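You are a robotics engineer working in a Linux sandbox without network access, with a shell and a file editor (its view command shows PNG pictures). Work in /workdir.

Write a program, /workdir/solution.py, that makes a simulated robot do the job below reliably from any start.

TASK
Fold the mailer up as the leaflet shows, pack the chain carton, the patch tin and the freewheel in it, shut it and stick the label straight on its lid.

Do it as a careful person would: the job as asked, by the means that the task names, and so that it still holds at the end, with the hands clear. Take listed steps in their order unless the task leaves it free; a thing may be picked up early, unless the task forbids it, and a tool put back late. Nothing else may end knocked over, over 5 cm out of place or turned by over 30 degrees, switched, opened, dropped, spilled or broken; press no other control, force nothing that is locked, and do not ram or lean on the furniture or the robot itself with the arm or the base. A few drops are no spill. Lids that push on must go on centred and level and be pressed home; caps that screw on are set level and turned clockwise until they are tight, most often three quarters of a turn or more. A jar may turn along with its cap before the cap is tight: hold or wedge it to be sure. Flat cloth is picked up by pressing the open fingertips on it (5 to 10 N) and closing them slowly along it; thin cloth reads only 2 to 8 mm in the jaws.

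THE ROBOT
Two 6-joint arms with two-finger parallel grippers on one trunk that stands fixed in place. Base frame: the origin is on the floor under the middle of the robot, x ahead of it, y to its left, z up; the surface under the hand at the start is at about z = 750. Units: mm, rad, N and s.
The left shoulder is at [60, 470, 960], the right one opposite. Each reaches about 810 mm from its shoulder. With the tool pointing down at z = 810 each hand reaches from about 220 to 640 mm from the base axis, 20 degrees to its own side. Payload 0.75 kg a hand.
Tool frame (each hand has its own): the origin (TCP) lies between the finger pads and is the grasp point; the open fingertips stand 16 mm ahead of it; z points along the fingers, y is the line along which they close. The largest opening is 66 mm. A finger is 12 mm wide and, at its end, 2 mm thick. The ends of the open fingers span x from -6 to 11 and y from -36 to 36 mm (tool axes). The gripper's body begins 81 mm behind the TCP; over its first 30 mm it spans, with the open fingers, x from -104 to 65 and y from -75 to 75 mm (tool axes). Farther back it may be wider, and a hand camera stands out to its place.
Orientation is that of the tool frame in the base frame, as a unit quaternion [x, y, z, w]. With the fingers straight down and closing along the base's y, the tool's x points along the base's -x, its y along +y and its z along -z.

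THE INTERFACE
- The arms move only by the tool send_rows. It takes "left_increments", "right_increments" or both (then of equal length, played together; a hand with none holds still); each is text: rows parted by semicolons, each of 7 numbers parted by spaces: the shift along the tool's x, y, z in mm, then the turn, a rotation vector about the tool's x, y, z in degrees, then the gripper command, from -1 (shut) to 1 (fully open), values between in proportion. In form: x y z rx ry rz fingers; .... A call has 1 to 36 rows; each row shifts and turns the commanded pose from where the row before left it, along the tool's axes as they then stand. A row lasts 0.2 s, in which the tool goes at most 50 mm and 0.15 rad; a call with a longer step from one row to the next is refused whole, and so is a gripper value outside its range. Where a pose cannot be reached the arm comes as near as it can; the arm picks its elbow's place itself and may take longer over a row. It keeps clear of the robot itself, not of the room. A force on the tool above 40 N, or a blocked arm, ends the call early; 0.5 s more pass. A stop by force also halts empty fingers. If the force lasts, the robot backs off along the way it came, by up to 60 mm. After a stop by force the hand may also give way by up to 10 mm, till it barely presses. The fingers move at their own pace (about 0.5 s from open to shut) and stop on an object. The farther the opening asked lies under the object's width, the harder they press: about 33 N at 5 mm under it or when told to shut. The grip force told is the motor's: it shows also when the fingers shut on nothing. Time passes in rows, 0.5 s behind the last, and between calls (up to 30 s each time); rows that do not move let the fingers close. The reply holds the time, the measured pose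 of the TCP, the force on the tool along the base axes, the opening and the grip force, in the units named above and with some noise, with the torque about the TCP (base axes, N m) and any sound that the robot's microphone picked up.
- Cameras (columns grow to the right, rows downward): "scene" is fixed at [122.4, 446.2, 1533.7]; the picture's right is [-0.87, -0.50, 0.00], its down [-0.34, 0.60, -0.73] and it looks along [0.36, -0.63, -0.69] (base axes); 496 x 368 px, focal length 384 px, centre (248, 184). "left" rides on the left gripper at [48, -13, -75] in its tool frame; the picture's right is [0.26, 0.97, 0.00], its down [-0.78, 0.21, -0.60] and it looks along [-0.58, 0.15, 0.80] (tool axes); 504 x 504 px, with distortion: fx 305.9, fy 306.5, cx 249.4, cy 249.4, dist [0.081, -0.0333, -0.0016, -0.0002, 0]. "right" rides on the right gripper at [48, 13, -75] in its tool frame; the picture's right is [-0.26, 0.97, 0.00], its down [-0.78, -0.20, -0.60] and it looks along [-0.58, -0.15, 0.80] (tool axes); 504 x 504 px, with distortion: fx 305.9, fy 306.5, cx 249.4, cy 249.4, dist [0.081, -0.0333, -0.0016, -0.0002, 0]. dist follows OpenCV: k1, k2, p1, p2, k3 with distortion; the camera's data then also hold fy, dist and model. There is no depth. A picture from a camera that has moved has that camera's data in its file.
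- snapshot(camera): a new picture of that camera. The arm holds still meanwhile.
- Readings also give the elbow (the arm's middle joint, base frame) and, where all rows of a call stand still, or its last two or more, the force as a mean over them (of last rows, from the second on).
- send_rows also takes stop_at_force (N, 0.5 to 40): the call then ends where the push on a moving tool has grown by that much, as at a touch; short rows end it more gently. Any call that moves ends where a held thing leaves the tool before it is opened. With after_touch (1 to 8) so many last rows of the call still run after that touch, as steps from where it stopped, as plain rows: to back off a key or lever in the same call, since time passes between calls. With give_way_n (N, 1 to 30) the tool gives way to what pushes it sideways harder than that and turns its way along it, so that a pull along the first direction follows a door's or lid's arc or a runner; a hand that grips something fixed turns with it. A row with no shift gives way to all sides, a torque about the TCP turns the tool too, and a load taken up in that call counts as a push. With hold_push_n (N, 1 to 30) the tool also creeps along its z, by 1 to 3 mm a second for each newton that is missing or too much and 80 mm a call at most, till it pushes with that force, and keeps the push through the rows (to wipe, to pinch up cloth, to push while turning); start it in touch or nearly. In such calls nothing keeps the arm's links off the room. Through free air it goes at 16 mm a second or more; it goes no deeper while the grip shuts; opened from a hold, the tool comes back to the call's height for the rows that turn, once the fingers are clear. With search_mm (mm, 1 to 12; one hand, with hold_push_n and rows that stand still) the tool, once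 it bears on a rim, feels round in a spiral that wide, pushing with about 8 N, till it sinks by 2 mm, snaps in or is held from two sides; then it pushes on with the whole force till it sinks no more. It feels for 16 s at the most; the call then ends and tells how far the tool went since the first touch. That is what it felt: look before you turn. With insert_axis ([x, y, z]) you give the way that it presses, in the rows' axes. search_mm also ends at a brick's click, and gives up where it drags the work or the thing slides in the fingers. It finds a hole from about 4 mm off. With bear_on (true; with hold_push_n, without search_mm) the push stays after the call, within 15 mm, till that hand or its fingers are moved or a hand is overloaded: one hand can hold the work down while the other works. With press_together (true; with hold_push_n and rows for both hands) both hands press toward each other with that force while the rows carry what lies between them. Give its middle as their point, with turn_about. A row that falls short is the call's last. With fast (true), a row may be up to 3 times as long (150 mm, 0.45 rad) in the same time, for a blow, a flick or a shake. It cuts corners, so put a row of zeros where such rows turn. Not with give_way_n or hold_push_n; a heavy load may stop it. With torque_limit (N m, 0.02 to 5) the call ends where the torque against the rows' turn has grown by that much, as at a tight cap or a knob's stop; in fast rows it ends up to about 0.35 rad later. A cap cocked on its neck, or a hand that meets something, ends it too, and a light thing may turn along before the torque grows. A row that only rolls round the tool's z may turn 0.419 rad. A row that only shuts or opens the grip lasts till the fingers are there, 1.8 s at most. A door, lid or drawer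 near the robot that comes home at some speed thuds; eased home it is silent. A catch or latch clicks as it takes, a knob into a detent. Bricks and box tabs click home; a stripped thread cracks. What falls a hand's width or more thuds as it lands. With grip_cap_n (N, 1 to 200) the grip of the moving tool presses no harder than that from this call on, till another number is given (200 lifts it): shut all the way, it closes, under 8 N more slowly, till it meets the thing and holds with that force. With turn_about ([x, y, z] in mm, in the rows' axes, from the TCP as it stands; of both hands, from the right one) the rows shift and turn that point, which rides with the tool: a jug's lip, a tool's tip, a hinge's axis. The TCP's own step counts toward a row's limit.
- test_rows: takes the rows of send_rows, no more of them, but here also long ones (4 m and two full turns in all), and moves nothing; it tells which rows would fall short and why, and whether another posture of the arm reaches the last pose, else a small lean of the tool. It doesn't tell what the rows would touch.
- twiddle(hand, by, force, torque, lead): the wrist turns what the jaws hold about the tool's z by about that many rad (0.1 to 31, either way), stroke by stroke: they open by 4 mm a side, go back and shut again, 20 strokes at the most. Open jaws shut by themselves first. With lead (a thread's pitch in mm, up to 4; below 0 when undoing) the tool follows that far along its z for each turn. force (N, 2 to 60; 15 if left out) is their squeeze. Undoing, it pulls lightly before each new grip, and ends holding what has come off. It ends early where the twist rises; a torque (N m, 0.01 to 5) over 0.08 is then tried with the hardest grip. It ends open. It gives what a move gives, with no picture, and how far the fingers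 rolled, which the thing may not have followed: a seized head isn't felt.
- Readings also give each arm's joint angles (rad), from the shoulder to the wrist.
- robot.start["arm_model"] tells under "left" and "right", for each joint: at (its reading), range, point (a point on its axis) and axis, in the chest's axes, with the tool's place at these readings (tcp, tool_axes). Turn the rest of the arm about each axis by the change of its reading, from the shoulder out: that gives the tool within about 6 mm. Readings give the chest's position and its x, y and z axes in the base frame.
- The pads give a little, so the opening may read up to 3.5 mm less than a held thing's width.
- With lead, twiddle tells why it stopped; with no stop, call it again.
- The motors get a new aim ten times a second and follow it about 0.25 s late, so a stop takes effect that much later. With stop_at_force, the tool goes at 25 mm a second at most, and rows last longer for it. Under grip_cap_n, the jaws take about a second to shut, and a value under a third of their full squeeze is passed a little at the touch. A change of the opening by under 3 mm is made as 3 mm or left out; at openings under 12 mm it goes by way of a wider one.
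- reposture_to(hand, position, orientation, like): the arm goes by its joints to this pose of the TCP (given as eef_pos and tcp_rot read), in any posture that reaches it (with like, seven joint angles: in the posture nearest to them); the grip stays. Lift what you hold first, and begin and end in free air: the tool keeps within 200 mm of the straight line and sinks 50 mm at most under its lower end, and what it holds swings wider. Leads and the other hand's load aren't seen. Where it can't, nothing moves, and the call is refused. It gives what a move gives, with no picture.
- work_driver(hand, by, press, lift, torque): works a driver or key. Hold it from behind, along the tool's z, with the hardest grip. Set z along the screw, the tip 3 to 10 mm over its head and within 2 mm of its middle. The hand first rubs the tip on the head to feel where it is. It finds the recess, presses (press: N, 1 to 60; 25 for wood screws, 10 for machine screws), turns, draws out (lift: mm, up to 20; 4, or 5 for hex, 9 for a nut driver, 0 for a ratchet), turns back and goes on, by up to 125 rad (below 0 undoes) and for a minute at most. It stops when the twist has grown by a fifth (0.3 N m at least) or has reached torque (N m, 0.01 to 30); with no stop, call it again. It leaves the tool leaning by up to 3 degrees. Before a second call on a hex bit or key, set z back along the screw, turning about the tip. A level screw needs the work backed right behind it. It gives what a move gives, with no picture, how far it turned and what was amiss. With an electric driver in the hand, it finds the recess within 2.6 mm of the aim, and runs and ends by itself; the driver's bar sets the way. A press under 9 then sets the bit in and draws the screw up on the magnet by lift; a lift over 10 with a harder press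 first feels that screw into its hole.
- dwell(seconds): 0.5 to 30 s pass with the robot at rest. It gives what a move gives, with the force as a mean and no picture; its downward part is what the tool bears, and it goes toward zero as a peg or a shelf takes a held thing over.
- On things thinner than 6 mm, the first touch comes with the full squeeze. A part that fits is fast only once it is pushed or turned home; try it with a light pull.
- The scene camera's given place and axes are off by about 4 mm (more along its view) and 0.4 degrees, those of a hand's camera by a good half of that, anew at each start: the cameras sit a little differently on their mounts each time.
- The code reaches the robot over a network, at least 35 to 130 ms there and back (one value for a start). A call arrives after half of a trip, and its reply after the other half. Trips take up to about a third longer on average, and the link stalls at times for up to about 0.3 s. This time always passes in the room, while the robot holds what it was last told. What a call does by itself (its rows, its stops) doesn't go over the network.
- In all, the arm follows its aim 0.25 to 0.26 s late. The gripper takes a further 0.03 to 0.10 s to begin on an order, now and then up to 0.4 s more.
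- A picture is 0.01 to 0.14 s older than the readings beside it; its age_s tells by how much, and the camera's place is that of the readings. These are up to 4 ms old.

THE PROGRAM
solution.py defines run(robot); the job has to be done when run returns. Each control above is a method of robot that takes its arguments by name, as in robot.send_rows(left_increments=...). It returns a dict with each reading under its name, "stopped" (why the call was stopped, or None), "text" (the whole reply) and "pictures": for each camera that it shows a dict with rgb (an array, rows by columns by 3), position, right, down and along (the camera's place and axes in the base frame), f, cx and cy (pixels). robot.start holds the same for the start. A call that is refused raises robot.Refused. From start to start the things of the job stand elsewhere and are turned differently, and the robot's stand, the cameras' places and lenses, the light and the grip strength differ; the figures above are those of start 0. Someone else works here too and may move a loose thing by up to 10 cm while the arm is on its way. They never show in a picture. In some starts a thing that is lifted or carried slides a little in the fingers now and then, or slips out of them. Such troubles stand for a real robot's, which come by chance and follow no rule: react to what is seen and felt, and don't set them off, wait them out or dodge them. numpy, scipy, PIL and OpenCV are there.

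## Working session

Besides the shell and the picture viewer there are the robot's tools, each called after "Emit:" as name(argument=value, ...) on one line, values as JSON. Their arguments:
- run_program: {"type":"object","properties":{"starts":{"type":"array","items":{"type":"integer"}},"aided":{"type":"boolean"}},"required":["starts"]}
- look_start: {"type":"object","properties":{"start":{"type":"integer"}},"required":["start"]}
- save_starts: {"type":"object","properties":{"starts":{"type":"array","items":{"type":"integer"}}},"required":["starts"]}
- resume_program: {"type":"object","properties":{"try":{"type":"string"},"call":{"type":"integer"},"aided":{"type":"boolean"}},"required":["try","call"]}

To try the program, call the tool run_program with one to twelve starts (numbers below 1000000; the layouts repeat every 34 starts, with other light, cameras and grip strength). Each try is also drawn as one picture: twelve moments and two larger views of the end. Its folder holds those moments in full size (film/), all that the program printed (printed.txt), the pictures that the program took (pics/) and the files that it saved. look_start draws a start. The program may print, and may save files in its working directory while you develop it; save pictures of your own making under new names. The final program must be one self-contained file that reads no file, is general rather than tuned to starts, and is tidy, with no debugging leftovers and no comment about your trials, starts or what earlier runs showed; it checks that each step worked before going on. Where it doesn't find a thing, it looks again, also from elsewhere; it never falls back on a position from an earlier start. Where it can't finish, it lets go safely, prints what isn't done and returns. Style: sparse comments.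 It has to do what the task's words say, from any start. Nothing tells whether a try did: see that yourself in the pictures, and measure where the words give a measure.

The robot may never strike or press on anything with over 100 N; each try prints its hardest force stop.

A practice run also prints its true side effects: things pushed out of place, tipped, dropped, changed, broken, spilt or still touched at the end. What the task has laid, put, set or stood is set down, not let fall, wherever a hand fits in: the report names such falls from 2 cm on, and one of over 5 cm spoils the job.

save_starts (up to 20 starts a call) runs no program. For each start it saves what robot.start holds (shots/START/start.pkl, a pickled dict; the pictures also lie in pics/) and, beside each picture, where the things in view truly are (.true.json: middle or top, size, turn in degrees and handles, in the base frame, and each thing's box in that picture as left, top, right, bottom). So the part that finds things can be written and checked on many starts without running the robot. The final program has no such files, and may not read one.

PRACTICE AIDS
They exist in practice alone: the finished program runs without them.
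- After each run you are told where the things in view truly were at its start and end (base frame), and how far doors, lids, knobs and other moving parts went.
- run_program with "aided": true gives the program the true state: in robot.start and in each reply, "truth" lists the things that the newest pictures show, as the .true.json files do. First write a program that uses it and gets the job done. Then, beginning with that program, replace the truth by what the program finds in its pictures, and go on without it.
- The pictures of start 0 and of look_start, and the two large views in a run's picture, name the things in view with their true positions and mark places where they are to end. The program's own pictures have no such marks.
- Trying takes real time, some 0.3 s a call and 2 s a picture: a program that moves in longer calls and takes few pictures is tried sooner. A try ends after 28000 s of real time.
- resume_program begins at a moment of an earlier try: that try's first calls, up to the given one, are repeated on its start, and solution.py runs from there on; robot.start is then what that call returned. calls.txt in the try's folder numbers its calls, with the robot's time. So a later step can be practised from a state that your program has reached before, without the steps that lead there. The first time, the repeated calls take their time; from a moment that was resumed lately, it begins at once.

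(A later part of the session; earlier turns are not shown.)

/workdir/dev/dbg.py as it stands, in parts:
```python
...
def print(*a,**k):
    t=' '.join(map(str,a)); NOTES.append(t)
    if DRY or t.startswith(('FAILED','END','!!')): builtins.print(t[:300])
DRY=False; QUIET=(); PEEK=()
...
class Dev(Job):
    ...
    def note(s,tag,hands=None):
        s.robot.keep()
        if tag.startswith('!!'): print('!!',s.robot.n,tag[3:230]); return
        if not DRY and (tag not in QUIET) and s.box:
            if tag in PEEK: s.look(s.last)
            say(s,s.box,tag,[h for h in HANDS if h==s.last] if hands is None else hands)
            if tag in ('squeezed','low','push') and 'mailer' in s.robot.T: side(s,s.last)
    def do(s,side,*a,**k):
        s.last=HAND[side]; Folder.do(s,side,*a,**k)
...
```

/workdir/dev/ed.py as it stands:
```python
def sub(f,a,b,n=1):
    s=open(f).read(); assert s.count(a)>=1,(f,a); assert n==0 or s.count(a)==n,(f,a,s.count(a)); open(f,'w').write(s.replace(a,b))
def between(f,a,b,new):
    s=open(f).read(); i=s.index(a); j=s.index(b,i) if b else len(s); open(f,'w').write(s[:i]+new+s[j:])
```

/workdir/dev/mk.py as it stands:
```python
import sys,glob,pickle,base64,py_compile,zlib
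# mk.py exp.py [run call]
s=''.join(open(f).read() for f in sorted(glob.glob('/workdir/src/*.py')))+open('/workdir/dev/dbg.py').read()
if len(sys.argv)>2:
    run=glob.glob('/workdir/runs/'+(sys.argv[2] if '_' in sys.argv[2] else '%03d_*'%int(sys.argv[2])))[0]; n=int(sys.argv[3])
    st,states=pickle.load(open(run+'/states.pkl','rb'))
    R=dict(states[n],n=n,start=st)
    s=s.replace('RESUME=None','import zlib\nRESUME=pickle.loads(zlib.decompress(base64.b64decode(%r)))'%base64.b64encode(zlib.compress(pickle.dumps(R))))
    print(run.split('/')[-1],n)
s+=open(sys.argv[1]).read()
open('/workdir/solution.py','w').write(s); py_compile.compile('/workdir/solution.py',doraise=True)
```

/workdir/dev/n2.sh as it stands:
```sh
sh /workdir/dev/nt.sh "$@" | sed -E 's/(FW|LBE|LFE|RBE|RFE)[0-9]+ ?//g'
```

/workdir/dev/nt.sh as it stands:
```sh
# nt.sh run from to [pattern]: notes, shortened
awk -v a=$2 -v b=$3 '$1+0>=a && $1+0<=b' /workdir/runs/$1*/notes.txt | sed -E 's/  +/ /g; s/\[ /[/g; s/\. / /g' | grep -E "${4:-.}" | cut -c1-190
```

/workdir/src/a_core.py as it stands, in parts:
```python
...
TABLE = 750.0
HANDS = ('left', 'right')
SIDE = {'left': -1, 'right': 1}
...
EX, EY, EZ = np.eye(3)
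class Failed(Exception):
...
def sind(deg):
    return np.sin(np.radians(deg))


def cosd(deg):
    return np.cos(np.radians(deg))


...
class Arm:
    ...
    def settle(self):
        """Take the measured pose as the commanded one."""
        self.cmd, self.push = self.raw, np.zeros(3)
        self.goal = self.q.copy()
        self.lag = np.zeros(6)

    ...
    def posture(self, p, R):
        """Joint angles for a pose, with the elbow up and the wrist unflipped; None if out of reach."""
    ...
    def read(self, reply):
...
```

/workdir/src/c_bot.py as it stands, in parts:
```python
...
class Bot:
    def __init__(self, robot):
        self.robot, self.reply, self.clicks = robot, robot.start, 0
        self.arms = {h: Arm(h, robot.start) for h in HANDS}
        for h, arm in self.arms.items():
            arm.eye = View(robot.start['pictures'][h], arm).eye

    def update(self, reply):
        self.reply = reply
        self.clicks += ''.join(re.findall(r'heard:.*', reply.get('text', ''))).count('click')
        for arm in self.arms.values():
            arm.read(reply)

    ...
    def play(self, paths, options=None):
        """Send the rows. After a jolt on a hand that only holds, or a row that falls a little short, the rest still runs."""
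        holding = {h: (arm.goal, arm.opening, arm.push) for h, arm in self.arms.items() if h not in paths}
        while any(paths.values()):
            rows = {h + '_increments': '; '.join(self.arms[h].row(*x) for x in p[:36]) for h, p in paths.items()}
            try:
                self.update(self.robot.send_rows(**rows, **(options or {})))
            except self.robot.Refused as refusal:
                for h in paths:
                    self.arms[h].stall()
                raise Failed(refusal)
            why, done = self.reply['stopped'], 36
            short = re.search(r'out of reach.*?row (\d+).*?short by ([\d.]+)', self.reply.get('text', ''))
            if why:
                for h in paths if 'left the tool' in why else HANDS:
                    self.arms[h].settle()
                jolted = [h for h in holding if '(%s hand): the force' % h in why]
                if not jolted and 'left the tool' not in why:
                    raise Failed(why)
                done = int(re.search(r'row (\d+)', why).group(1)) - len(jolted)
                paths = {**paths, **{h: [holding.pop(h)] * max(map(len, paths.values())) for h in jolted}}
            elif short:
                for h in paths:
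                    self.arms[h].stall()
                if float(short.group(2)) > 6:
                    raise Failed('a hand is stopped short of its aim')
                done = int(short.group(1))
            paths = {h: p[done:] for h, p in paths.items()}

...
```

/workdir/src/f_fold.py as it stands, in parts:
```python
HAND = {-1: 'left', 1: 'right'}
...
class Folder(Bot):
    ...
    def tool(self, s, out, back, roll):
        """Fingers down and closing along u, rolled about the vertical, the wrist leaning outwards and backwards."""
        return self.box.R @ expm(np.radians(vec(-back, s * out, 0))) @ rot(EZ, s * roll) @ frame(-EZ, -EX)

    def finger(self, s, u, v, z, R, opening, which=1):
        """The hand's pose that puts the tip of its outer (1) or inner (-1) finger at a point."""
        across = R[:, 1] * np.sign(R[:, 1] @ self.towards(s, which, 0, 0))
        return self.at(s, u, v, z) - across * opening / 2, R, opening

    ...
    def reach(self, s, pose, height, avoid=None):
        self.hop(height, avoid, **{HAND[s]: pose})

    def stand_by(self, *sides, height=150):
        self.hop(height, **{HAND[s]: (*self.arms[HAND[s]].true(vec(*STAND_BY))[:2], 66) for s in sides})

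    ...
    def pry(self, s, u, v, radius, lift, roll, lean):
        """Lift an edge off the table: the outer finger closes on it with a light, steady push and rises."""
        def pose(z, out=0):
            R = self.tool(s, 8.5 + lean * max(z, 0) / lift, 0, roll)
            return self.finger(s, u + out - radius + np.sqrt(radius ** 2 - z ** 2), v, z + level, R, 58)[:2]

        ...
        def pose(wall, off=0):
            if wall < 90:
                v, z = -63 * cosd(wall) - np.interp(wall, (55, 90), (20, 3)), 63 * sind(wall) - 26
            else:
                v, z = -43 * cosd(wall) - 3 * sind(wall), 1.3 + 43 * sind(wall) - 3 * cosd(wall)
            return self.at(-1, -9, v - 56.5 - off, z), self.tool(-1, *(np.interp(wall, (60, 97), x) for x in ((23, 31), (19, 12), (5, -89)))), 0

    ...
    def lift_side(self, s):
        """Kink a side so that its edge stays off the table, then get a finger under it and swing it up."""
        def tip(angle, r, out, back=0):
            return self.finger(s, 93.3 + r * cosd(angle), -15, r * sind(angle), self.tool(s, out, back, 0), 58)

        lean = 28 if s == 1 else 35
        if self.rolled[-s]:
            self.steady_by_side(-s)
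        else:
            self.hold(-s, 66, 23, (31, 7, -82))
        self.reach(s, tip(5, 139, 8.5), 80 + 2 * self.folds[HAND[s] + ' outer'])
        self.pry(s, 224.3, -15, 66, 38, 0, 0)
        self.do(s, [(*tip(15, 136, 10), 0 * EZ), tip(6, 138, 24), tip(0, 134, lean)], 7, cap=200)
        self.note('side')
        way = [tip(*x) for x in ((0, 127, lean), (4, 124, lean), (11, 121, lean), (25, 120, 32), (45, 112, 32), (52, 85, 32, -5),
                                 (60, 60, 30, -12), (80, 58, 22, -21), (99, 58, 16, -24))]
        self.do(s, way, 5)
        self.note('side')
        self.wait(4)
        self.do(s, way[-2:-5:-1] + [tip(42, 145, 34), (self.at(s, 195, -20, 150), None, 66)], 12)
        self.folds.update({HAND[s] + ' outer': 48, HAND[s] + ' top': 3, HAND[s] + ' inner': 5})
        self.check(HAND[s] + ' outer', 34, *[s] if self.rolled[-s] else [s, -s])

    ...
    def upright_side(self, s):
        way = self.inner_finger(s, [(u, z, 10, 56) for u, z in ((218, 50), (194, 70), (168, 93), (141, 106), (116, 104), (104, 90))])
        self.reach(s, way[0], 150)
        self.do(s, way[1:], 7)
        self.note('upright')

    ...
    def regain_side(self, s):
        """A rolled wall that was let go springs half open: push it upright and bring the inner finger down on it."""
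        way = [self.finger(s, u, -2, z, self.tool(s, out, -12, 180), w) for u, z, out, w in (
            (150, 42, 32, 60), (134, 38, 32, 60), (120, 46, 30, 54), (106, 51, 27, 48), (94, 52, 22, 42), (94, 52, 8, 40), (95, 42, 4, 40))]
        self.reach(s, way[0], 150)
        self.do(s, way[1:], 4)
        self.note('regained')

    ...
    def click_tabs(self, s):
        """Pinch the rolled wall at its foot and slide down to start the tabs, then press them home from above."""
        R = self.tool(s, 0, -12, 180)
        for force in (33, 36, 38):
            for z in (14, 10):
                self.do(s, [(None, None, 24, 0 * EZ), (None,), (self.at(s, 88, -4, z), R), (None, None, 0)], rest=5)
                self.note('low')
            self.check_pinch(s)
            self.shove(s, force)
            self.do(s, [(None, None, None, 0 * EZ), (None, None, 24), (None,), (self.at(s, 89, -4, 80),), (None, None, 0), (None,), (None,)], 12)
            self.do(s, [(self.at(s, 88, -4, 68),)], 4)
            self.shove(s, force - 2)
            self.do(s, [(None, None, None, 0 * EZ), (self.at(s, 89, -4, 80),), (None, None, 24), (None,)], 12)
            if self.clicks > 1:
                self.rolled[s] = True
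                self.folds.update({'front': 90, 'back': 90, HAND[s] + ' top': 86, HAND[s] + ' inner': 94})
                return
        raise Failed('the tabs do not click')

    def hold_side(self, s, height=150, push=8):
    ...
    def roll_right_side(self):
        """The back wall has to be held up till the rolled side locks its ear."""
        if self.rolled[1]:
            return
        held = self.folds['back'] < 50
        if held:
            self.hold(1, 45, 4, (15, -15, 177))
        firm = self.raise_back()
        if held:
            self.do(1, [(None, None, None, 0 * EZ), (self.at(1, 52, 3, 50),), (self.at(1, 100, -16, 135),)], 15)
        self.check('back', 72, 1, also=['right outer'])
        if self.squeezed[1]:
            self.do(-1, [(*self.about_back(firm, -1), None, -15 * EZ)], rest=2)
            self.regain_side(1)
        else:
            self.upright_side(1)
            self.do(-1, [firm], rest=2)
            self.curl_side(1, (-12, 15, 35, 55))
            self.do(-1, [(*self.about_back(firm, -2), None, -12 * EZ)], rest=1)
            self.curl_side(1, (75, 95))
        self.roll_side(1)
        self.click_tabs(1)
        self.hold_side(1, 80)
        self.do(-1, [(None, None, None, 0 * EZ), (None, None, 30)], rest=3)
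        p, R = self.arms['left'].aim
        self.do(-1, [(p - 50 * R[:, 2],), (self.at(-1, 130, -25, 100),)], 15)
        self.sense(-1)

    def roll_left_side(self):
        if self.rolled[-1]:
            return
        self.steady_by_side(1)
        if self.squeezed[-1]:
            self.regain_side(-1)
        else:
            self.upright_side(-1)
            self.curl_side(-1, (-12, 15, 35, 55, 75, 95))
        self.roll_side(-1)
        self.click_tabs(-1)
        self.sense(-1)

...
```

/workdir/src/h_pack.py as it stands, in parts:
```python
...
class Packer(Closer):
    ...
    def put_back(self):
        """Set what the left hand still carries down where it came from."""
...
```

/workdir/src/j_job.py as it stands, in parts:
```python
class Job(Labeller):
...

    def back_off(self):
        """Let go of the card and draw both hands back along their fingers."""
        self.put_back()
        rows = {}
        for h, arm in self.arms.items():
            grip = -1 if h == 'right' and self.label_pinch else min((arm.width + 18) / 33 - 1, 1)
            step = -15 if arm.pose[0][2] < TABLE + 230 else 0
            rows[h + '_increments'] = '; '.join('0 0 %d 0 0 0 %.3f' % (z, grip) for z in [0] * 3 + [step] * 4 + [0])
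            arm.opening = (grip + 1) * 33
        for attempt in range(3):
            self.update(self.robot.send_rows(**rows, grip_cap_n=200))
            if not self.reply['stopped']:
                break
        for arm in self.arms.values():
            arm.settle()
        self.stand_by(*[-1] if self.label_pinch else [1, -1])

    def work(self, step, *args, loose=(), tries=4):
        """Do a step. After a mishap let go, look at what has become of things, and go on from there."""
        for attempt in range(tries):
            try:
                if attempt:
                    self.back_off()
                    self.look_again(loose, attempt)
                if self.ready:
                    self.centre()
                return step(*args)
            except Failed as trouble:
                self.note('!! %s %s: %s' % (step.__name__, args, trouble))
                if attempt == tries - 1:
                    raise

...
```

```bash
cd /workdir && cat > dev/e56.py <<'E'
PEEK=('pried','x','closed')
@guarded
def run(b,robot,V):
    s=1; lean=28
    def tip(angle, r, out, back=0, w=58):
        return b.finger(s, 93.3 + r * cosd(angle), -15, r * sind(angle), b.tool(s, out, back, 0), w)
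    for way in (((0,125,lean),(4,122,lean),(11,121,lean)),((25,121,32),),((45,121,32),),((60,119,32),),((63,90,32,-5),),((66,60,28,-14),),((80, 58, 22, -21), (99, 58, 16, -24))):
        b.do(s,[tip(*x) for x in way],5); b.note('x')
E
python dev/mk.py dev/e56.py 098_start17 235
```

```text
098_start17 235
```

Emit:
resume_program(try="098_start17", call=235, aided=true)

```text
start 17: the program ran to its end; ended at 655 s after 14 calls; force stops 0; side effects: spares box is still touched; spares box right side is still touched; picture: runs/102_start17/film.png
truly, at the start (base frame, mm): mailer middle [291.0, -48.0, 751.0], turned -115.0 degrees; chain carton middle [549.0, 97.0, 759.0], turned 9.0 degrees; mailer inside top [295.0, -49.0, 753.0], turned -115.0 degrees; patch tin middle [357.0, 296.0, 758.0], turned -8.0 degrees; freewheel middle [243.0, 158.0, 758.0], turned -178.0 degrees; label middle [442.0, -330.0, 825.0], turned -123.0 degrees; mailer right back ear middle [321.0, -188.0, 751.0], turned to 0.0 degrees (shut 90.0, open 0.0); mailer back wall middle [371.0, -85.0, 751.0], turned to -0.0 degrees (shut 90.0, open 0.0); mailer left inner wall middle [373.0, 128.0, 751.0], turned to 0.0 degrees (shut 90.0, open 0.0); mailer right outer wall middle [239.0, -161.0, 751.0], turned to -0.0 degrees (shut 90.0, open 0.0); mailer right lid wing middle [405.0, -217.0, 751.0], turned to 0.0 degrees (shut 90.0, open 0.0); mailer left wall top middle [359.0, 97.0, 751.0], turned to 0.0 degrees (shut 90.0, open 0.0); mailer lid middle [449.0, -121.0, 751.0], turned to -0.0 degrees (shut 90.0, open 0.0); mailer right wall top middle [224.0, -193.0, 751.0], turned to 0.0 degrees (shut 90.0, open 0.0); mailer left outer wall middle [344.0,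 66.0, 751.0], turned to -0.0 degrees (shut 90.0, open 0.0); mailer right inner wall middle [209.0, -224.0, 751.0], turned to 0.0 degrees (shut 90.0, open 0.0)
truly, at the end (base frame, mm): mailer middle [335.0, -22.0, 751.0], turned -93.0 degrees; chain carton middle [491.0, 297.0, 759.0], turned 0.0 degrees; mailer inside top [339.0, -23.0, 753.0], turned -93.0 degrees; patch tin middle [357.0, 296.0, 758.0], turned -8.0 degrees; freewheel middle [600.0, 290.0, 758.0], turned -44.0 degrees; label middle [442.0, -330.0, 825.0], turned -123.0 degrees; mailer right inner wall middle [331.0, -104.0, 851.0], turned to 15.7 degrees (shut 90.0, open 0.0); mailer right wall top middle [331.0, -114.0, 818.0], turned to 2.2 degrees (shut 90.0, open 0.0); mailer right front ear middle [297.0, -102.0, 782.0], turned to 110.7 degrees (shut 90.0, open 0.0); mailer right outer wall middle [331.0, -115.0, 783.0], turned to 91.0 degrees (shut 90.0, open 0.0); mailer left outer wall middle [342.0, 103.0, 752.0], turned to 0.1 degrees (shut 90.0, open 0.0); mailer left front ear middle [307.0, 69.0, 783.0], turned to 90.7 degrees (shut 90.0, open 0.0); mailer left back ear middle [426.0, 58.0, 776.0], turned to 101.9 degrees (shut 90.0, open 0.0); mailer left wall top middle [343.0, 137.0, 752.0], turned to -0.1 degrees (shut 90.0, open 0.0); mailer front wall middle [278.0, -19.0, 783.0], turned to 88.0 degrees (shut 90.0, open 0.0); mailer back wall middle [423.0, -27.0, 751.0], turned to 0.0 degrees (shut 90.0, open 0.0)
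truly, parts that move: mailer right back ear turns from 90 (shut) to 0 (open) degrees: 0 at the start, 0 to 101.8 on the way, 101.8 at the end; mailer back wall turns from 90 (shut) to 0 (open) degrees: -0 at the start, -0 to -0 on the way, 0 at the end; mailer left inner wall turns from 90 (shut) to 0 (open) degrees: 0 at the start, 0 to 0 on the way, -0 at the end; mailer right outer wall turns from 90 (shut) to 0 (open) degrees: -0 at the start, -0.1 to 91 on the way, 91 at the end; mailer right lid wing turns from 90 (shut) to 0 (open) degrees: 0 at the start, 0 to 0.4 on the way, 0.4 at the end; mailer left wall top turns from 90 (shut) to 0 (open) degrees: 0 at the start, -0.1 to 0 on the way, -0.1 at the end; mailer lid turns from 90 (shut) to 0 (open) degrees: -0 at the start, -0 to -0 on the way, 0 at the end; mailer right wall top turns from 90 (shut) to 0 (open) degrees: 0 at the start, -2.2 to 14.4 on the way, 2.2 at the end
END 249 654.7 [335 -22 751 y-93 t0] FW88 LBE102 LFE91 RFE111 RIW16 ROW91 RWT2
```

```bash
cd /workdir && sh dev/n2.sh 102 200 260
```

```text
237 x r [188.5 -15.3 36.7] e[2 -0.3 -0 ] F[1 -1 -7] w58 [335 -22 751 y-93 t0] RIW18 ROW5 RWT3 
239 x r [180.5 -16 64.7] e[2.1 -0.9 -1.8] F[-1 2 -6] w58 [335 -22 751 y-93 t0] RIW24 ROW12 RWT7 
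241 x r [157.2 -14.7 100.6] e[2.9 0.3 -0.4] F[1 -1 -8] w58 [335 -22 751 y-93 t0] RIW28 ROW27 RWT9 
243 x r [132 -14.1 119 ] e[3.8 0.9 0.5] F[4 -4 -4] w58 [335 -22 751 y-93 t0] RIW30 ROW40 RWT11 
245 x r [113.1 -15.1 96 ] e[3.5 0.6 0.4] F[1 2 5] w58 [335 -22 751 y-93 t0] RIW28 ROW52 RWT9 
247 x r [96 -17.4 66.9] e[3.9 -0.7 -1.4] F[5 -2 4] w58 [335 -22 751 y-93 t0] RIW16 ROW64 RWT2 
249 x r [65.5 -14.6 63 ] e[9.2 2.1 -2.1] F[20 -6 8] w59 [335 -22 751 y-93 t0] RIW16 ROW91 RWT2 
```

```bash
cd /workdir && cat > tmp/p1.py <<'E'
exec(open('/workdir/dev/ed.py').read())
f='/workdir/src/f_fold.py'
sub(f,"self.pry(s, 224.3, -15, 66, 38, 0, 0)","self.pry(s, 224.3, -15, 66, 44, 0, 0)")
sub(f,"[(*tip(15, 136, 10), 0 * EZ), tip(6, 138, 24)","[(*tip(17, 136, 10), 0 * EZ), tip(6, 138, 24)")
sub(f,"""((0, 127, lean), (4, 124, lean), (11, 121, lean), (25, 120, 32), (45, 112, 32), (52, 85, 32, -5),
                                 (60, 60, 30, -12), (80, 58, 22, -21), (99, 58, 16, -24))]""","""((0, 125, lean), (4, 122, lean), (11, 121, lean), (25, 121, 32), (45, 121, 32), (60, 119, 32),
                                 (63, 90, 32, -5), (66, 60, 28, -14), (80, 58, 22, -21), (99, 58, 16, -24))]""")
sub(f,"way[-2:-5:-1] + [tip(42, 145, 34),","way[-2:-4:-1] + [tip(52, 85, 32, -5), tip(42, 145, 34),")
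E
python tmp/p1.py
cat > dev/e57.py <<'E'
@guarded
def run(b,robot,V):
    b.box=DRY
    for s in (1,-1):
      for back in (0,-6,-12):
        for roll in (165,180,195):
            o=''
            for u,z,out,w in ((150, 42, 32, 60), (134, 38, 32, 60), (120, 46, 30, 54), (106, 51, 27, 48), (94, 52, 22, 42), (94, 52, 8, 40), (150, 42, 22, 60),(150, 150, 22, 60),(150, 150, 32, 60)):
                p,R,_=b.finger(s,u,-2,z,b.tool(s,out,back,roll),w); q=b.arms[HAND[s]].posture(p,R)
                o+=' %s'%('   ----  ' if q is None else '%4.1f/%4.1f'%(q[4],q[5]))
            print('DRY',s,back,roll,o)
E
python dev/mk.py dev/e57.py; python dev/dry.py 19 330 -25 -90 | sort -u;  python dev/dry.py 19 358 -25 -90 | sort -u
```

```text
DRY -1 -12 165     ----    0.2/-3.0  0.2/-2.6  0.3/-2.2  0.4/-2.0  0.7/-1.7  0.3/-2.1  0.7/-2.0  0.5/-2.4
DRY -1 -12 180   0.2/ 2.9  0.2/ 3.0  0.2/-2.9  0.3/-2.5  0.4/-2.2  0.7/-2.0  0.3/-2.4  0.6/-2.3  0.5/-2.6
DRY -1 -12 195   0.2/ 2.6  0.2/ 2.7    ----    0.3/-2.7  0.4/-2.5  0.7/-2.2  0.3/-2.6  0.6/-2.5  0.5/-2.9
DRY -1 -6 165   0.4/-2.9  0.4/-2.9  0.4/-2.6  0.4/-2.4  0.5/-2.2  0.8/-1.9  0.5/-2.3  0.8/-2.2  0.6/-2.5
DRY -1 -6 180     ----      ----    0.4/-2.9  0.4/-2.7  0.5/-2.4  0.8/-2.1  0.4/-2.6  0.7/-2.4  0.6/-2.7
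DRY -1 -6 195   0.3/ 2.8  0.3/ 2.8    ----    0.4/-2.9  0.5/-2.7  0.8/-2.4  0.4/-2.8  0.7/-2.7  0.6/-3.0
DRY -1 0 165   0.5/-2.9  0.5/-2.8  0.5/-2.7  0.6/-2.5  0.6/-2.3  0.9/-2.0  0.6/-2.4  0.9/-2.2  0.8/-2.5
DRY -1 0 180     ----      ----    0.5/-2.9  0.5/-2.7  0.6/-2.5  0.9/-2.2  0.6/-2.7  0.9/-2.5  0.7/-2.8
DRY -1 0 195   0.5/ 2.8  0.5/ 2.9    ----    0.5/-3.0  0.6/-2.8  0.9/-2.5  0.6/-2.9  0.8/-2.7  0.7/-3.0
DRY 1 -12 165   0.3/ 2.9  0.2/ 2.9  0.2/-3.0  0.3/-2.5  0.3/-2.1  0.6/-1.8  0.3/-2.4  0.6/-2.2  0.5/-2.6
DRY 1 -12 180   0.3/ 2.6  0.2/ 2.6  0.2/ 3.0  0.2/-2.8  0.3/-2.4  0.6/-2.0  0.3/-2.7  0.6/-2.4  0.5/-2.8
DRY 1 -12 195   0.2/ 2.2  0.2/ 2.3  0.2/ 2.7    ----    0.3/-2.6  0.6/-2.3  0.2/-2.9  0.6/-2.7    ----  
DRY 1 -6 165     ----      ----    0.4/-2.9  0.4/-2.6  0.5/-2.3  0.7/-1.9  0.4/-2.5  0.7/-2.3  0.6/-2.6
DRY 1 -6 180   0.4/ 2.8  0.4/ 2.9    ----    0.4/-2.9  0.5/-2.6  0.7/-2.2  0.4/-2.8  0.7/-2.5  0.6/-2.9
DRY 1 -6 195   0.4/ 2.5  0.3/ 2.6  0.4/ 2.8    ----    0.4/-2.8  0.7/-2.4    ----    0.7/-2.8    ----  
DRY 1 0 165     ----      ----    0.5/-2.9  0.5/-2.7  0.6/-2.4  0.8/-2.1  0.6/-2.6  0.9/-2.4  0.8/-2.6
DRY 1 0 180   0.5/ 2.9  0.5/ 3.0    ----    0.5/-2.9  0.6/-2.7  0.8/-2.3  0.5/-2.9  0.9/-2.6  0.8/-2.9
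DRY 1 0 195   0.5/ 2.7  0.5/ 2.7  0.5/ 2.9    ----    0.6/-2.9  0.8/-2.6    ----    0.8/-2.9    ----  
DRY -1 -12 165   0.3/-3.0  0.3/-2.9  0.3/-2.6  0.3/-2.3  0.4/-2.1  0.8/-1.8  0.4/-2.2  0.7/-2.1  0.5/-2.4
DRY -1 -12 180   0.3/ 3.0    ----    0.3/-2.9  0.3/-2.6  0.4/-2.3  0.8/-2.0  0.4/-2.5  0.7/-2.4  0.5/-2.7
DRY -1 -12 195   0.2/ 2.7  0.2/ 2.7    ----    0.3/-2.8  0.4/-2.6  0.7/-2.3  0.3/-2.7  0.7/-2.6  0.5/-2.9
DRY -1 -6 165   0.4/-2.9  0.4/-2.9  0.4/-2.7  0.5/-2.4  0.6/-2.2  0.9/-1.9  0.5/-2.4  0.8/-2.2  0.7/-2.5
DRY -1 -6 180     ----      ----    0.4/-2.9  0.5/-2.7  0.6/-2.5  0.8/-2.2  0.5/-2.6  0.8/-2.5  0.6/-2.8
DRY -1 -6 195   0.4/ 2.8  0.4/ 2.9    ----    0.4/-3.0  0.5/-2.7  0.8/-2.4  0.5/-2.9  0.8/-2.7  0.6/-3.0
DRY -1 0 165   0.6/-2.9  0.6/-2.8  0.6/-2.7  0.6/-2.5  0.7/-2.3  1.0/-2.0  0.6/-2.5  0.9/-2.3  0.8/-2.5
DRY -1 0 180     ----      ----    0.6/-2.9  0.6/-2.8  0.7/-2.6  0.9/-2.3  0.6/-2.7  0.9/-2.5  0.8/-2.8
DRY -1 0 195   0.5/ 2.9  0.5/ 2.9    ----    0.6/-3.0  0.7/-2.8  0.9/-2.5  0.6/-3.0  0.9/-2.8    ----  
DRY 1 -12 165   0.3/ 3.0  0.3/ 3.0  0.3/-3.0  0.3/-2.6  0.4/-2.2  0.7/-1.8  0.3/-2.5  0.7/-2.3  0.5/-2.6
DRY 1 -12 180   0.3/ 2.7  0.3/ 2.7    ----    0.3/-2.9  0.4/-2.5  0.7/-2.1  0.3/-2.7  0.6/-2.5  0.5/-2.9
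DRY 1 -12 195   0.3/ 2.3  0.3/ 2.4  0.3/ 2.7    ----    0.4/-2.7  0.6/-2.3  0.3/-3.0  0.6/-2.8    ----  
DRY 1 -6 165     ----      ----    0.4/-2.9  0.5/-2.6  0.5/-2.4  0.8/-2.0  0.5/-2.6  0.8/-2.3  0.7/-2.7
DRY 1 -6 180   0.4/ 2.9  0.4/ 2.9    ----    0.4/-2.9  0.5/-2.6  0.8/-2.2  0.5/-2.8  0.8/-2.6  0.7/-2.9
DRY 1 -6 195   0.4/ 2.6  0.4/ 2.6  0.4/ 2.8    ----    0.5/-2.9  0.7/-2.5    ----    0.8/-2.9    ----  
DRY 1 0 165     ----    0.6/-3.0  0.6/-2.8  0.6/-2.7  0.6/-2.4  0.9/-2.1  0.6/-2.6  0.9/-2.4  0.8/-2.7
DRY 1 0 180   0.6/ 3.0  0.5/ 3.0    ----    0.6/-2.9  0.6/-2.7  0.9/-2.4  0.6/-2.9  0.9/-2.7  0.8/-2.9
DRY 1 0 195   0.6/ 2.7  0.5/ 2.7  0.5/ 2.9    ----    0.6/-3.0  0.8/-2.6    ----    0.9/-2.9    ----  
```

```bash
cd /workdir && cat > tmp/p1.py <<'E'
exec(open('/workdir/dev/ed.py').read())
f='/workdir/src/f_fold.py'
between(f,"        way = [self.finger(s, u, -2, z, self.tool(s, out, -12, 180), w) for u, z, out, w in (","        self.reach(s, way[0], 150)\n        self.do(s, way[1:], 4)",
"""        way = [self.finger(s, u, -2, z, self.tool(s, out, -12, 170), w) for u, z, out, w in (
            (150, 44, 22, 64), (134, 40, 22, 62), (120, 46, 22, 54), (106, 51, 22, 48), (94, 52, 20, 42), (94, 52, 8, 40), (95, 42, 4, 40))]
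""")
sub(f,"""            if self.clicks > 1:
                self.rolled[s] = True
                self.folds.update({'front': 90, 'back': 90, HAND[s] + ' top': 86, HAND[s] + ' inner': 94})
                return
        raise Failed('the tabs do not click')
""","""            if self.locked(s):
                return
        raise Failed('the tabs do not click')

    def locked(self, s):
        \"\"\"Two clicks tell that both tabs of a side are home.\"\"\"
        if self.clicks > 1:
            self.rolled[s] = True
            self.folds.update({'front': 90, 'back': 90, HAND[s] + ' outer': 90, HAND[s] + ' top': 86, HAND[s] + ' inner': 94})
        return self.rolled[s]
""")
sub(f,"        if self.rolled[1]:\n            return\n","        if self.locked(1):\n            return\n")
sub(f,"        if self.rolled[-1]:\n            return\n","        if self.locked(-1):\n            return\n")
f='/workdir/src/c_bot.py'
sub(f,"        self.robot, self.reply, self.clicks = robot, robot.start, 0\n","        self.robot, self.reply, self.clicks, self.busy = robot, robot.start, 0, HANDS\n")
sub(f,"        holding = {h: (arm.goal","        self.busy = list(paths)\n        holding = {h: (arm.goal")
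f='/workdir/src/j_job.py'
between(f,"    def back_off(self):","    def work(",'''    def back_off(self):
        """Let go and draw the hands back along their fingers, the one that holds the mailer down last."""
        self.put_back()
        for h in sorted(HANDS, key=lambda h: h not in self.busy):
            arm, springy = self.arms[h], self.squeezed[SIDE[h]] and not self.rolled[SIDE[h]]
            arm.opening = 0 if h == 'right' and self.label_pinch else 66 if springy else min(arm.width + 18, 66)
            step = -15 if arm.pose[0][2] < TABLE + 230 else 0
            rows = '; '.join('0 0 %d 0 0 0 %.3f' % (z, arm.opening / 33 - 1) for z in [0] * 3 + [step] * (4 + springy) + [0])
            for attempt in range(3):
                self.update(self.robot.send_rows(**{h + '_increments': rows}, grip_cap_n=200))
                if not self.reply['stopped']:
                    break
            arm.settle()
        self.stand_by(*[-1] if self.label_pinch else [1, -1])

''')
E
python tmp/p1.py; cat src/g_lid.py src/h_pack.py
```

```text
class Closer(Folder):
    def on_panel(self, s, panel, u, v, n, folds):
        """A point n off a panel's inside, given on the flat blank, and the panel's axes."""
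        t, R = panel_frames(self.box, {**self.folds, **folds})[panel]
        return t + R @ vec(s * u, v, CARD / 2 + n), R

    def side_grip(self, s, panel, u, v, flip, folds, n=0):
        """Fingers from the side, closing across a panel. The right hand dips, so that it passes over the label feeder."""
        p, R = self.on_panel(s, panel, u, v, n, folds)
        dip = np.clip(36 * R[2, 1], 0, 18) * (s == 1)
        return p, R @ frame(-s * EX * cosd(dip) - EY * sind(dip), s * flip * EZ)

    def on_flap(self, s, **folds):
        return self.side_grip(s, 'flap', 66, 264, -1, folds)

    def pinch(self, s, grip, opening):
        p, R = grip
        self.reach(s, (p - 90 * R[:, 2], R, opening), 150)
        self.do(s, [(p - 25 * R[:, 2],)], 20)
        self.do(s, [(p,), (None, None, 0)], 10, rest=4)
        self.note('pinch')
        self.check_pinch(s)

    def let_go(self, s, opening):
        p, R = self.arms[HAND[s]].aim
        self.do(s, [(None, None, opening, 0 * EZ), (None,), (None,), (p - 25 * R[:, 2],)], 10)
        self.do(s, [(p - 90 * R[:, 2],)], 25)

    def stages(self, **folds):
        count = int(max(abs(a - self.folds[name]) for name, a in folds.items()) / 8) + 1
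        stages = [{name: self.folds[name] + (a - self.folds[name]) * (i + 1) / count for name, a in folds.items()} for i in range(count)]
        self.folds.update(folds)
        return stages

    def guide_flap(self, s, **folds):
        self.do(s, [self.on_flap(s, **x) for x in self.stages(**folds)], 10, rest=1)
        self.note('guide')

    def bend_lid_back(self):
        """Make room over the tray for packing."""
        def grip(**folds):
            return self.side_grip(-1, 'lid', 120, 190, 1, folds)

        self.steady_by_side(1)
        self.pinch(-1, grip(), 40)
        self.do(-1, [grip(**x) for x in self.stages(lid=-62)], 10)
        self.wait(6)
        self.do(-1, [grip(**x) for x in self.stages(lid=-30)], 10)
        self.let_go(-1, 30)
        self.free_side(1)
        self.sense(1, -1)
        if self.folds['lid'] > -12:
            raise Failed('the lid has sprung back')

    def behind_wing(self, s, angle, **folds):
        """The front finger's tip is on the outside of the wing."""
        u, n = 82 + 40 * cosd(angle) + 2 * sind(angle), 40 * sind(angle) - 2 * cosd(angle)
        R = self.side_grip(s, 'lid', 0, 0, 1, {'lid': -3})[1]
        return self.on_panel(s, 'lid', u, 187, n, folds)[0] - s * R[:, 1] * 31, R, 62

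    def turn_wing(self, s, top):
        p, R, opening = self.behind_wing(s, -28)
        self.reach(s, (p - 60 * R[:, 2], R, opening), 150)
        self.do(s, [(p,)] + [self.behind_wing(s, a) for a in np.linspace(-10, top, 10)], 8, rest=1)
        self.note('wing')

    def crease_wing(self, s):
        self.turn_wing(s, 125)
        self.do(s, [(*self.side_grip(s, 'lid', 45, 187, 1, {}, n), w) for n, w in ((7, 38), (6, 16))], 4, rest=3)
        self.note('wing')
        self.wait(12)
        self.do(s, [self.behind_wing(s, 125), self.behind_wing(s, 95)], 10)
        self.let_go(s, 62)
        self.folds[HAND[s] + ' wing'] = 96
        self.check(HAND[s] + ' wing', 78, s)

    def enter_wings(self):
        self.turn_wing(1, 100)
        self.folds['right wing'] = 100
        stages = self.stages(lid=36, flap=80)
        self.move(5, rest=1, left=[self.on_flap(-1, **x) for x in stages], right=[self.behind_wing(1, 100, **x) for x in stages])
        self.note('wings in')
        self.let_go(1, 62)
        self.folds.update({'left wing': 89, 'right wing': 89})
        self.check('right wing', 68, 1)

    def astride(self, **folds):
        """One fingertip on the lid and one on the flap, so that closing them bends the flap in."""
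        a, b = (self.on_panel(1, panel, -12, v, -CARD / 2, folds)[0] for panel, v in (('lid', 195), ('flap', 266)))
        return (a + b) / 2, frame(np.cross(self.box.R[:, 0], b - a), b - a), np.linalg.norm(b - a)

    def on_lid(self, **folds):
        R = self.tool(1, 0, -8, 90)
        return self.on_panel(1, 'lid', -12, 195, -CARD / 2, folds)[0] + R[:, 1] * 30, R, 60

    def tuck(self):
        self.guide_flap(-1, lid=50, flap=98)
        p, R, opening = self.astride(flap=92)
        self.reach(1, (p - 50 * R[:, 2], R, 66), 200)
        self.do(1, [(p,), (None, None, opening)], 8, rest=2)
        self.note('astride')
        self.let_go(-1, 9)
        self.note('free')
        self.back_stop()
        self.do(1, [(*self.astride(**x), self.towards(1, 0, 3, 0)) for x in self.stages(lid=51, flap=120)], 3, rest=3)
        self.note('tuck')
        self.do(1, [self.astride(**x) for x in self.stages(lid=68)], 4, rest=1)
        self.note('tuck')
        self.folds['lid'] = 78
        self.do(1, [(*self.on_lid(), -3 * EZ)], 4, rest=1)
        self.note('tuck')

    def back_stop(self):
        """The left fingers stand behind the box, so that pushing on the flap doesn't slide it away."""
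        self.reach(-1, (self.at(-1, 130, 90, 50), self.tool(-1, 36, 16, 94), 0), 100)
        self.do(-1, [(self.at(-1, 12, 90, 47),)], 20)
        self.do(-1, [(self.at(-1, 12, 64, 47), None, None, self.towards(1, 0, -3, 0))], 5, rest=1)
        self.note('free')

    def shut(self):
        if self.folds['lid'] < 72:
            self.pinch(1, self.on_flap(1), 40)
            self.guide_flap(1, lid=8, flap=50)
            self.sense(-1)
            self.crease_wing(-1)
            self.pinch(-1, self.on_flap(-1), 24)
            self.let_go(1, 24)
            self.sense(1)
            self.enter_wings()
            self.tuck()
        else:
            self.back_stop()
            p, R, opening = self.on_lid(lid=self.folds['lid'] - 12)
            self.reach(1, (p, R, opening), 150)
        self.do(1, [self.on_lid(**x) for x in self.stages(lid=90, flap=90)] + [(None, None, None, -12 * EZ)], 5, rest=2)
        self.note('shut')
        self.do(-1, [(self.at(-1, 30, 90, 60), None, None, 0 * EZ)], 12)
        self.wait(5)
        self.do(1, [(None, None, None, 0 * EZ), self.on_lid(lid=50)], 10)
        edges = [Edges(view) for view in self.check('lid', 85, 1, -1)]
        self.folds.update({'left wing': 89, 'right wing': 89})
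        for h, angle in product(HANDS, range(-15, 50, 4)):
            if outline_score(edges, self.box, {**self.folds, h + ' wing': angle}) > outline_score(edges, self.box, self.folds) + 14:
                raise Failed('a wing of the lid sticks out')


# size; place in the mailer as u, v, z and turn; the grip's offset, height, width and lean
Item = namedtuple('Item', 'size spot grip')
ITEMS = {
    'patch tin': Item((70, 40, 17), (-32, 4, 0, 90), (0, 2, 40, 12)),
    'freewheel': Item((68, 68, 17), (40, 4, 0, 90), (25, 2, 17, 17)),
    'chain carton': Item((100, 52, 18), (0, -2, 17, 0), (0, 4, 52, 18))}
ITEM_VIEWS = (.58, .18, 1.7, .63, .52, 2.74), (.78, .49, 1.06, .15, 1.89, .42), (.24, .12, 1.47, .46, 1.97, .35)
EASY_REACH = 545
BLANK_POINTS = np.vstack([MARKS, np.argwhere(PANEL_MAP[::20, ::20].T >= 0) * 20 - 310])


def footprint(name, place):
    half = np.array(ITEMS[name].size[:2]) / 2
    points = grid(*(np.linspace(-h, h, 9) for h in half)).reshape(-1, 2)
    if name == 'freewheel':
        points *= np.minimum(1, half[0] / (np.linalg.norm(points, axis=1, keepdims=True) + 1e-9))
    return place.flat(points, 0)


def clearance(name, place, obstacles):
    """How far a thing is from the nearest of some (points, margin)."""
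    half, round_off = np.array(ITEMS[name].size[:2]) / 2, 34 * (name == 'freewheel')
    return min(np.linalg.norm(np.maximum(np.abs(place.local(points)[:, :2]) - half + round_off, 0), axis=1).min() - round_off - margin
               for points, margin in obstacles)


class Packer(Closer):
    def __init__(self, robot):
        super().__init__(robot)
        self.items, self.packed, self.carried, self.left_edge = {}, [], None, None

    def survey(self):
        """Find the things that still lie on the table."""
        self.stand_by(-1, height=190)
        views, wanted = [], [name for name in ITEMS if name not in self.packed]
        for q in ITEM_VIEWS + FIRST_VIEWS['left']:
            self.swing(left=[q])
            views.append(self.look('left'))
            if len(views) >= len(ITEM_VIEWS):
                found = {name: max((find_pattern(v, name, ITEMS[name].size[2], Place(440, 130, 0), 300) for v in views), key=lambda f: f[0])
                         for name in wanted}
                self.items = {name: place for name, (score, place) in found.items() if score > .7}
                if len(self.items) == len(wanted):
                    break
        return views

    def need(self, names):
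        if any(name not in self.items for name in names):
            self.survey()
        for name in names:
            if name not in self.items:
                raise Failed('the %s is not to be seen' % name)

    def obstacles(self):
        return np.vstack([outline_points(self.box, self.folds), TRUNK_EDGE])

    def neighbours(self, name):
        return [(footprint(other, place), 22) for other, place in self.items.items() if other != name]

    def free_place(self, name, obstacles, on_the_way=None):
        """A place in easy reach and off the obstacles. With obstacles on the way, it is one that the thing can slide to."""
        now, best = self.items[name], (-np.inf, None)
        for x, y in grid(np.arange(300, 610, 8), np.arange(60, 380, 8)).reshape(-1, 2):
            out = vec(x, y) - self.arms['left'].points[0, :2]
            radial = np.arctan2(out[1], out[0])
            for yaw in now.xyt[2:] if on_the_way else (0, np.pi / 2, radial):
                place = Place(x, y, yaw)
                points = footprint(name, place)
                reach = EASY_REACH + 45 * (1 if name == 'freewheel' else max(np.cos(2 * (yaw - radial)), 0))
                if np.linalg.norm(out) > reach or points[:, 0].min() < 275 or points[:, 1].max() > min(self.left_edge - 9, 320):
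                    continue
                score = np.clip(clearance(name, place, obstacles), -8 if on_the_way else -99, 3) + points[:, 1].min() / 40 + x / 200
                score -= np.linalg.norm(place.origin - now.origin) / (25 if on_the_way else 400)
                if on_the_way and score > best[0]:
                    score += 3 * min(0, *(clearance(name, Place(*xyt), on_the_way) for xyt in np.linspace(now.xyt, place.xyt, 6)[1:]))
                best = max(best, (score, place), key=lambda b: b[0])
        return best[1]

    def slide(self, name, goal):
        """Draw a thing nearer with the shut fingers on its top."""
        now = self.items[name]
        grip = unit(goal.origin - now.origin) * (17 if name == 'freewheel' else 8) + ITEMS[name].size[2] * EZ
        a, b = now.origin + grip, goal.origin + grip
        self.reach(-1, (a + 25 * EZ, self.leaning(-1, a), 0), 70, self.obstacles())
        self.do(-1, [(a,), (None, None, None, -7 * EZ)], 8)
        self.do(-1, [(p, self.leaning(-1, p)) for p in np.linspace(a, b, 5)[1:]], 10, rest=1)
        self.note('slid')
        self.do(-1, [(None, None, None, 0 * EZ), (b + 40 * EZ,)], 15)
        self.items[name] = goal

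    def item_grip(self, name, place, flip, z=0):
        offset, height, _, lean = ITEMS[name].grip
        return place((0, offset, z + height)), place.R @ rot(EY, -lean) @ frame(-EZ, flip * EY)

    def choose_grip(self, name, goal, z):
        """The turns of the thing's and the goal's frames, and the hand's way round, that take the least joint motion."""
        arm, options = self.arms['left'], []
        turns = np.radians(np.arange(0, 360, 30 if name == 'freewheel' else 180))
        for flip in (1, -1):
            ends = []
            for place, level, tried in ((self.items[name], 0, turns), (goal, z, turns[:1] if z else turns)):
                ends.append([])
                for turn in tried:
                    p, R = self.item_grip(name, Place(*(place.xyt + [0, 0, turn])), flip, level)
                    q = [arm.posture(x, R) for x in (p, p + 100 * EZ, p - 70 * R[:, 2] + 50 * EZ)]
                    room = min(gap(x, R, self.obstacles()) for x in (p, p + 35 * EZ, p - 70 * R[:, 2]))
                    if all(x is not None for x in q) and room > 12 and (p + OPEN_FINGERS @ R.T)[:, 0].min() > 184:
                        ends[-1].append((turn, q[0]))
            options += [(np.abs(q0 - q1).sum() + 3 * abs(q0[3]) + abs(q1[3]), a, b, flip) for a, q0 in ends[0] for b, q1 in ends[1]]
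        return min(options)[1:] if options else None

    def close_look(self, name, place):
        score, seen = find_pattern(self.look('left'), name, ITEMS[name].size[2], place, 30)
        change = (seen.xyt[2] - place.xyt[2] + np.pi / 2) % np.pi - np.pi / 2
        self.note('close %.2f %s' % (score, (seen.xyt - place.xyt) * [1, 1, 57.3]))
        if score < .6 or abs(change) > .3:
            raise Failed('the %s is no longer where it was' % name)
        return Place(*seen.xyt[:2], place.xyt[2] + change)

    def take(self, name, turn, flip):
        """Pick a thing up after two close looks."""
        width, place = ITEMS[name].grip[2], Place(*(self.items[name].xyt + [0, 0, turn]))
        p, R = self.item_grip(name, place, flip)
        self.reach(-1, (p - 70 * R[:, 2], R, 66), 110, self.obstacles())
        place = self.close_look(name, place)
        p, R = self.item_grip(name, place, flip)
        self.go(15, left=[(p + 28 * EZ, R, 66)])
        if np.linalg.norm(self.close_look(name, place).origin - place.origin) > 6:
            raise Failed('the %s is no longer where it was' % name)
        self.do(-1, [(None, None, min(width + 20, 66)), (None,), (p + 6 * EZ,), (p,), (None, None, None, -3 * EZ), (None, None, 0, 0 * EZ)], 8, rest=5)
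        self.note('gripped')
        if not self.holds(name) or self.arms['left'].width > width + 5:
            raise Failed('the %s is not in the fingers' % name)
        self.carried = name, p, R
        self.do(-1, [(p + 15 * EZ,)], 8, rest=2)
        self.check_grip(name)

    def holds(self, name):
        return self.arms['left'].width > ITEMS[name].grip[2] - 11

    def check_grip(self, name):
        if not self.holds(name):
            raise Failed('the %s has slipped out' % name)

    def put(self, name, p, rise, highest=99):
        """Lower a thing step by step till it rests, and let it go."""
        arm = self.arms['left']
        for z in [*np.arange(arm.aim[0][2] - p[2] - 12, 4, -12), 0]:
            self.check_grip(name)
            self.do(-1, [(p + z * EZ,)], 8, rest=1)
            if arm.pose[0][2] - arm.aim[0][2] > 6:
                break
        if arm.pose[0][2] - p[2] > highest:
            raise Failed('the %s does not go in' % name)
        self.do(-1, [(p + z * EZ, None, None, -3 * EZ)], 8, rest=1)
        self.note('down %d' % z)
        self.check_grip(name)
        self.carried = None
        self.do(-1, [(None, None, ITEMS[name].grip[2] + 8, 0 * EZ), (None,), (None,), (p + max(rise, z + 20) * EZ,)], 15)

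    def put_back(self):
        """Set what the left hand still carries down where it came from."""
        if self.carried and self.holds(self.carried[0]):
            name, p, R = self.carried
            if self.box.local(self.arms['left'].pose[0])[0] > -170:
                self.go(20, left=[(np.r_[self.arms['left'].pose[0][:2], TABLE + 95], None, 0, 0 * EZ), (self.at(-1, 190, -15, 90),)])
            self.reach(-1, (p + 40 * EZ, R, 0), 40, self.obstacles())
            self.put(name, p, 45)
        self.carried = None

    def park(self, name, goal):
        grip = self.choose_grip(name, goal, 0)
        self.take(name, grip[0], grip[2])
        p, R = self.item_grip(name, Place(*(goal.xyt + [0, 0, grip[1]])), grip[2])
        self.reach(-1, (p + 42 * EZ, R, 0), 42, self.obstacles())
        self.put(name, p, 45)
        self.items[name] = goal

    def clear_table(self, spot):
        """Take the things out of the room that the folding needs."""
        flat = [(self.box.flat(BLANK_POINTS, 0), 6)]
        needed = flat + [(Place(*(self.box.xyt + spot.xyt) / 2).flat(BLANK_POINTS, 0), 6), (spot.flat(BLANK_POINTS, 0), 12),
                         (spot.flat(vec((-150, 84), (-150, -84), (-232, 0)), 0), 24)]
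        for attempt in range(10):
            self.need(ITEMS)
            in_the_way = [name for name, place in self.items.items() if clearance(name, place, needed) < -4]
            if not in_the_way:
                return
            name = min(in_the_way, key=lambda n: self.from_shoulder(-1, self.items[n].origin))
            goal = self.free_place(name, needed + self.neighbours(name))
            if clearance(name, goal, needed + self.neighbours(name)) < -3:
                name = min((n for n in ITEMS if n != name), key=lambda n: footprint(n, self.items[n])[:, 1].min() + 999 * (n in in_the_way))
                goal = self.free_place(name, needed + self.neighbours(name))
            if self.choose_grip(name, goal, 0):
                self.park(name, goal)
                if in_the_way != [name]:
                    continue
            else:
                others = self.neighbours(name)
                self.slide(name, self.free_place(name, needed + others, flat + others))
            self.survey()
        raise Failed('the table is not cleared')

    def berth(self, name):
        u, v, _, turn = ITEMS[name].spot
        return Place(*self.box((u, v, 0))[:2], self.box.xyt[2] + np.radians(turn))

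    def look_inside(self):
        """Count as packed what shows in the box, on its floor or on the other things."""
        self.reach(-1, (*self.aim_camera('left', self.at(-1, 65, -5, 20), -EZ, 230, self.towards(-1, 1, 0, 0)), 66), 190)
        view = self.look('left')
        for name, item in ITEMS.items():
            score, place = max((find_pattern(view, name, z + CARD + item.size[2], self.box, 60) for z in (0, 17, 34)), key=lambda f: f[0])
            self.note('inside %s %.2f %s' % (name, score, self.box.local(place.origin)))
            if score > .6 and abs(self.box.local(place.origin)[1]) < 40 and name not in self.packed:
                self.packed.append(name)
        self.stand_by(-1, height=190)

    def pack(self, name):
        """Carry a thing low to the box, lift it over the wall and set it down inside."""
        if name in self.packed:
            return
        z = ITEMS[name].spot[2] + CARD
        self.need([name])
        grip = self.choose_grip(name, self.berth(name), z)
        if not grip:
            others = self.neighbours(name) + [(self.box.flat(grid(*[np.linspace(-1, 1, 12)] * 2).reshape(-1, 2) * [94, 58], 0), 40)]
            self.slide(name, self.free_place(name, others, others))
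            raise Failed('the %s had to be drawn nearer' % name)
        start, end, flip = grip
        self.take(name, start, flip)
        self.reach(-1, (self.at(-1, 235, -20, 40), self.item_grip(name, Place(*(self.berth(name).xyt + [0, 0, end])), flip)[1], 0), 40, self.obstacles())
        self.check_grip(name)
        self.sense(1)
        p, R = self.item_grip(name, Place(*(self.berth(name).xyt + [0, 0, end])), flip, z)
        self.go(20, left=[(self.at(-1, 190, -15, 85), R), (p + (85 - z) * EZ,)])
        self.note('over')
        self.put(name, p, 85 - z, 42 - z)
        self.packed.append(name)
        del self.items[name]
        self.do(-1, [(self.at(-1, 190, -30, 100),)], 25)
        self.sense(1, -1)
```

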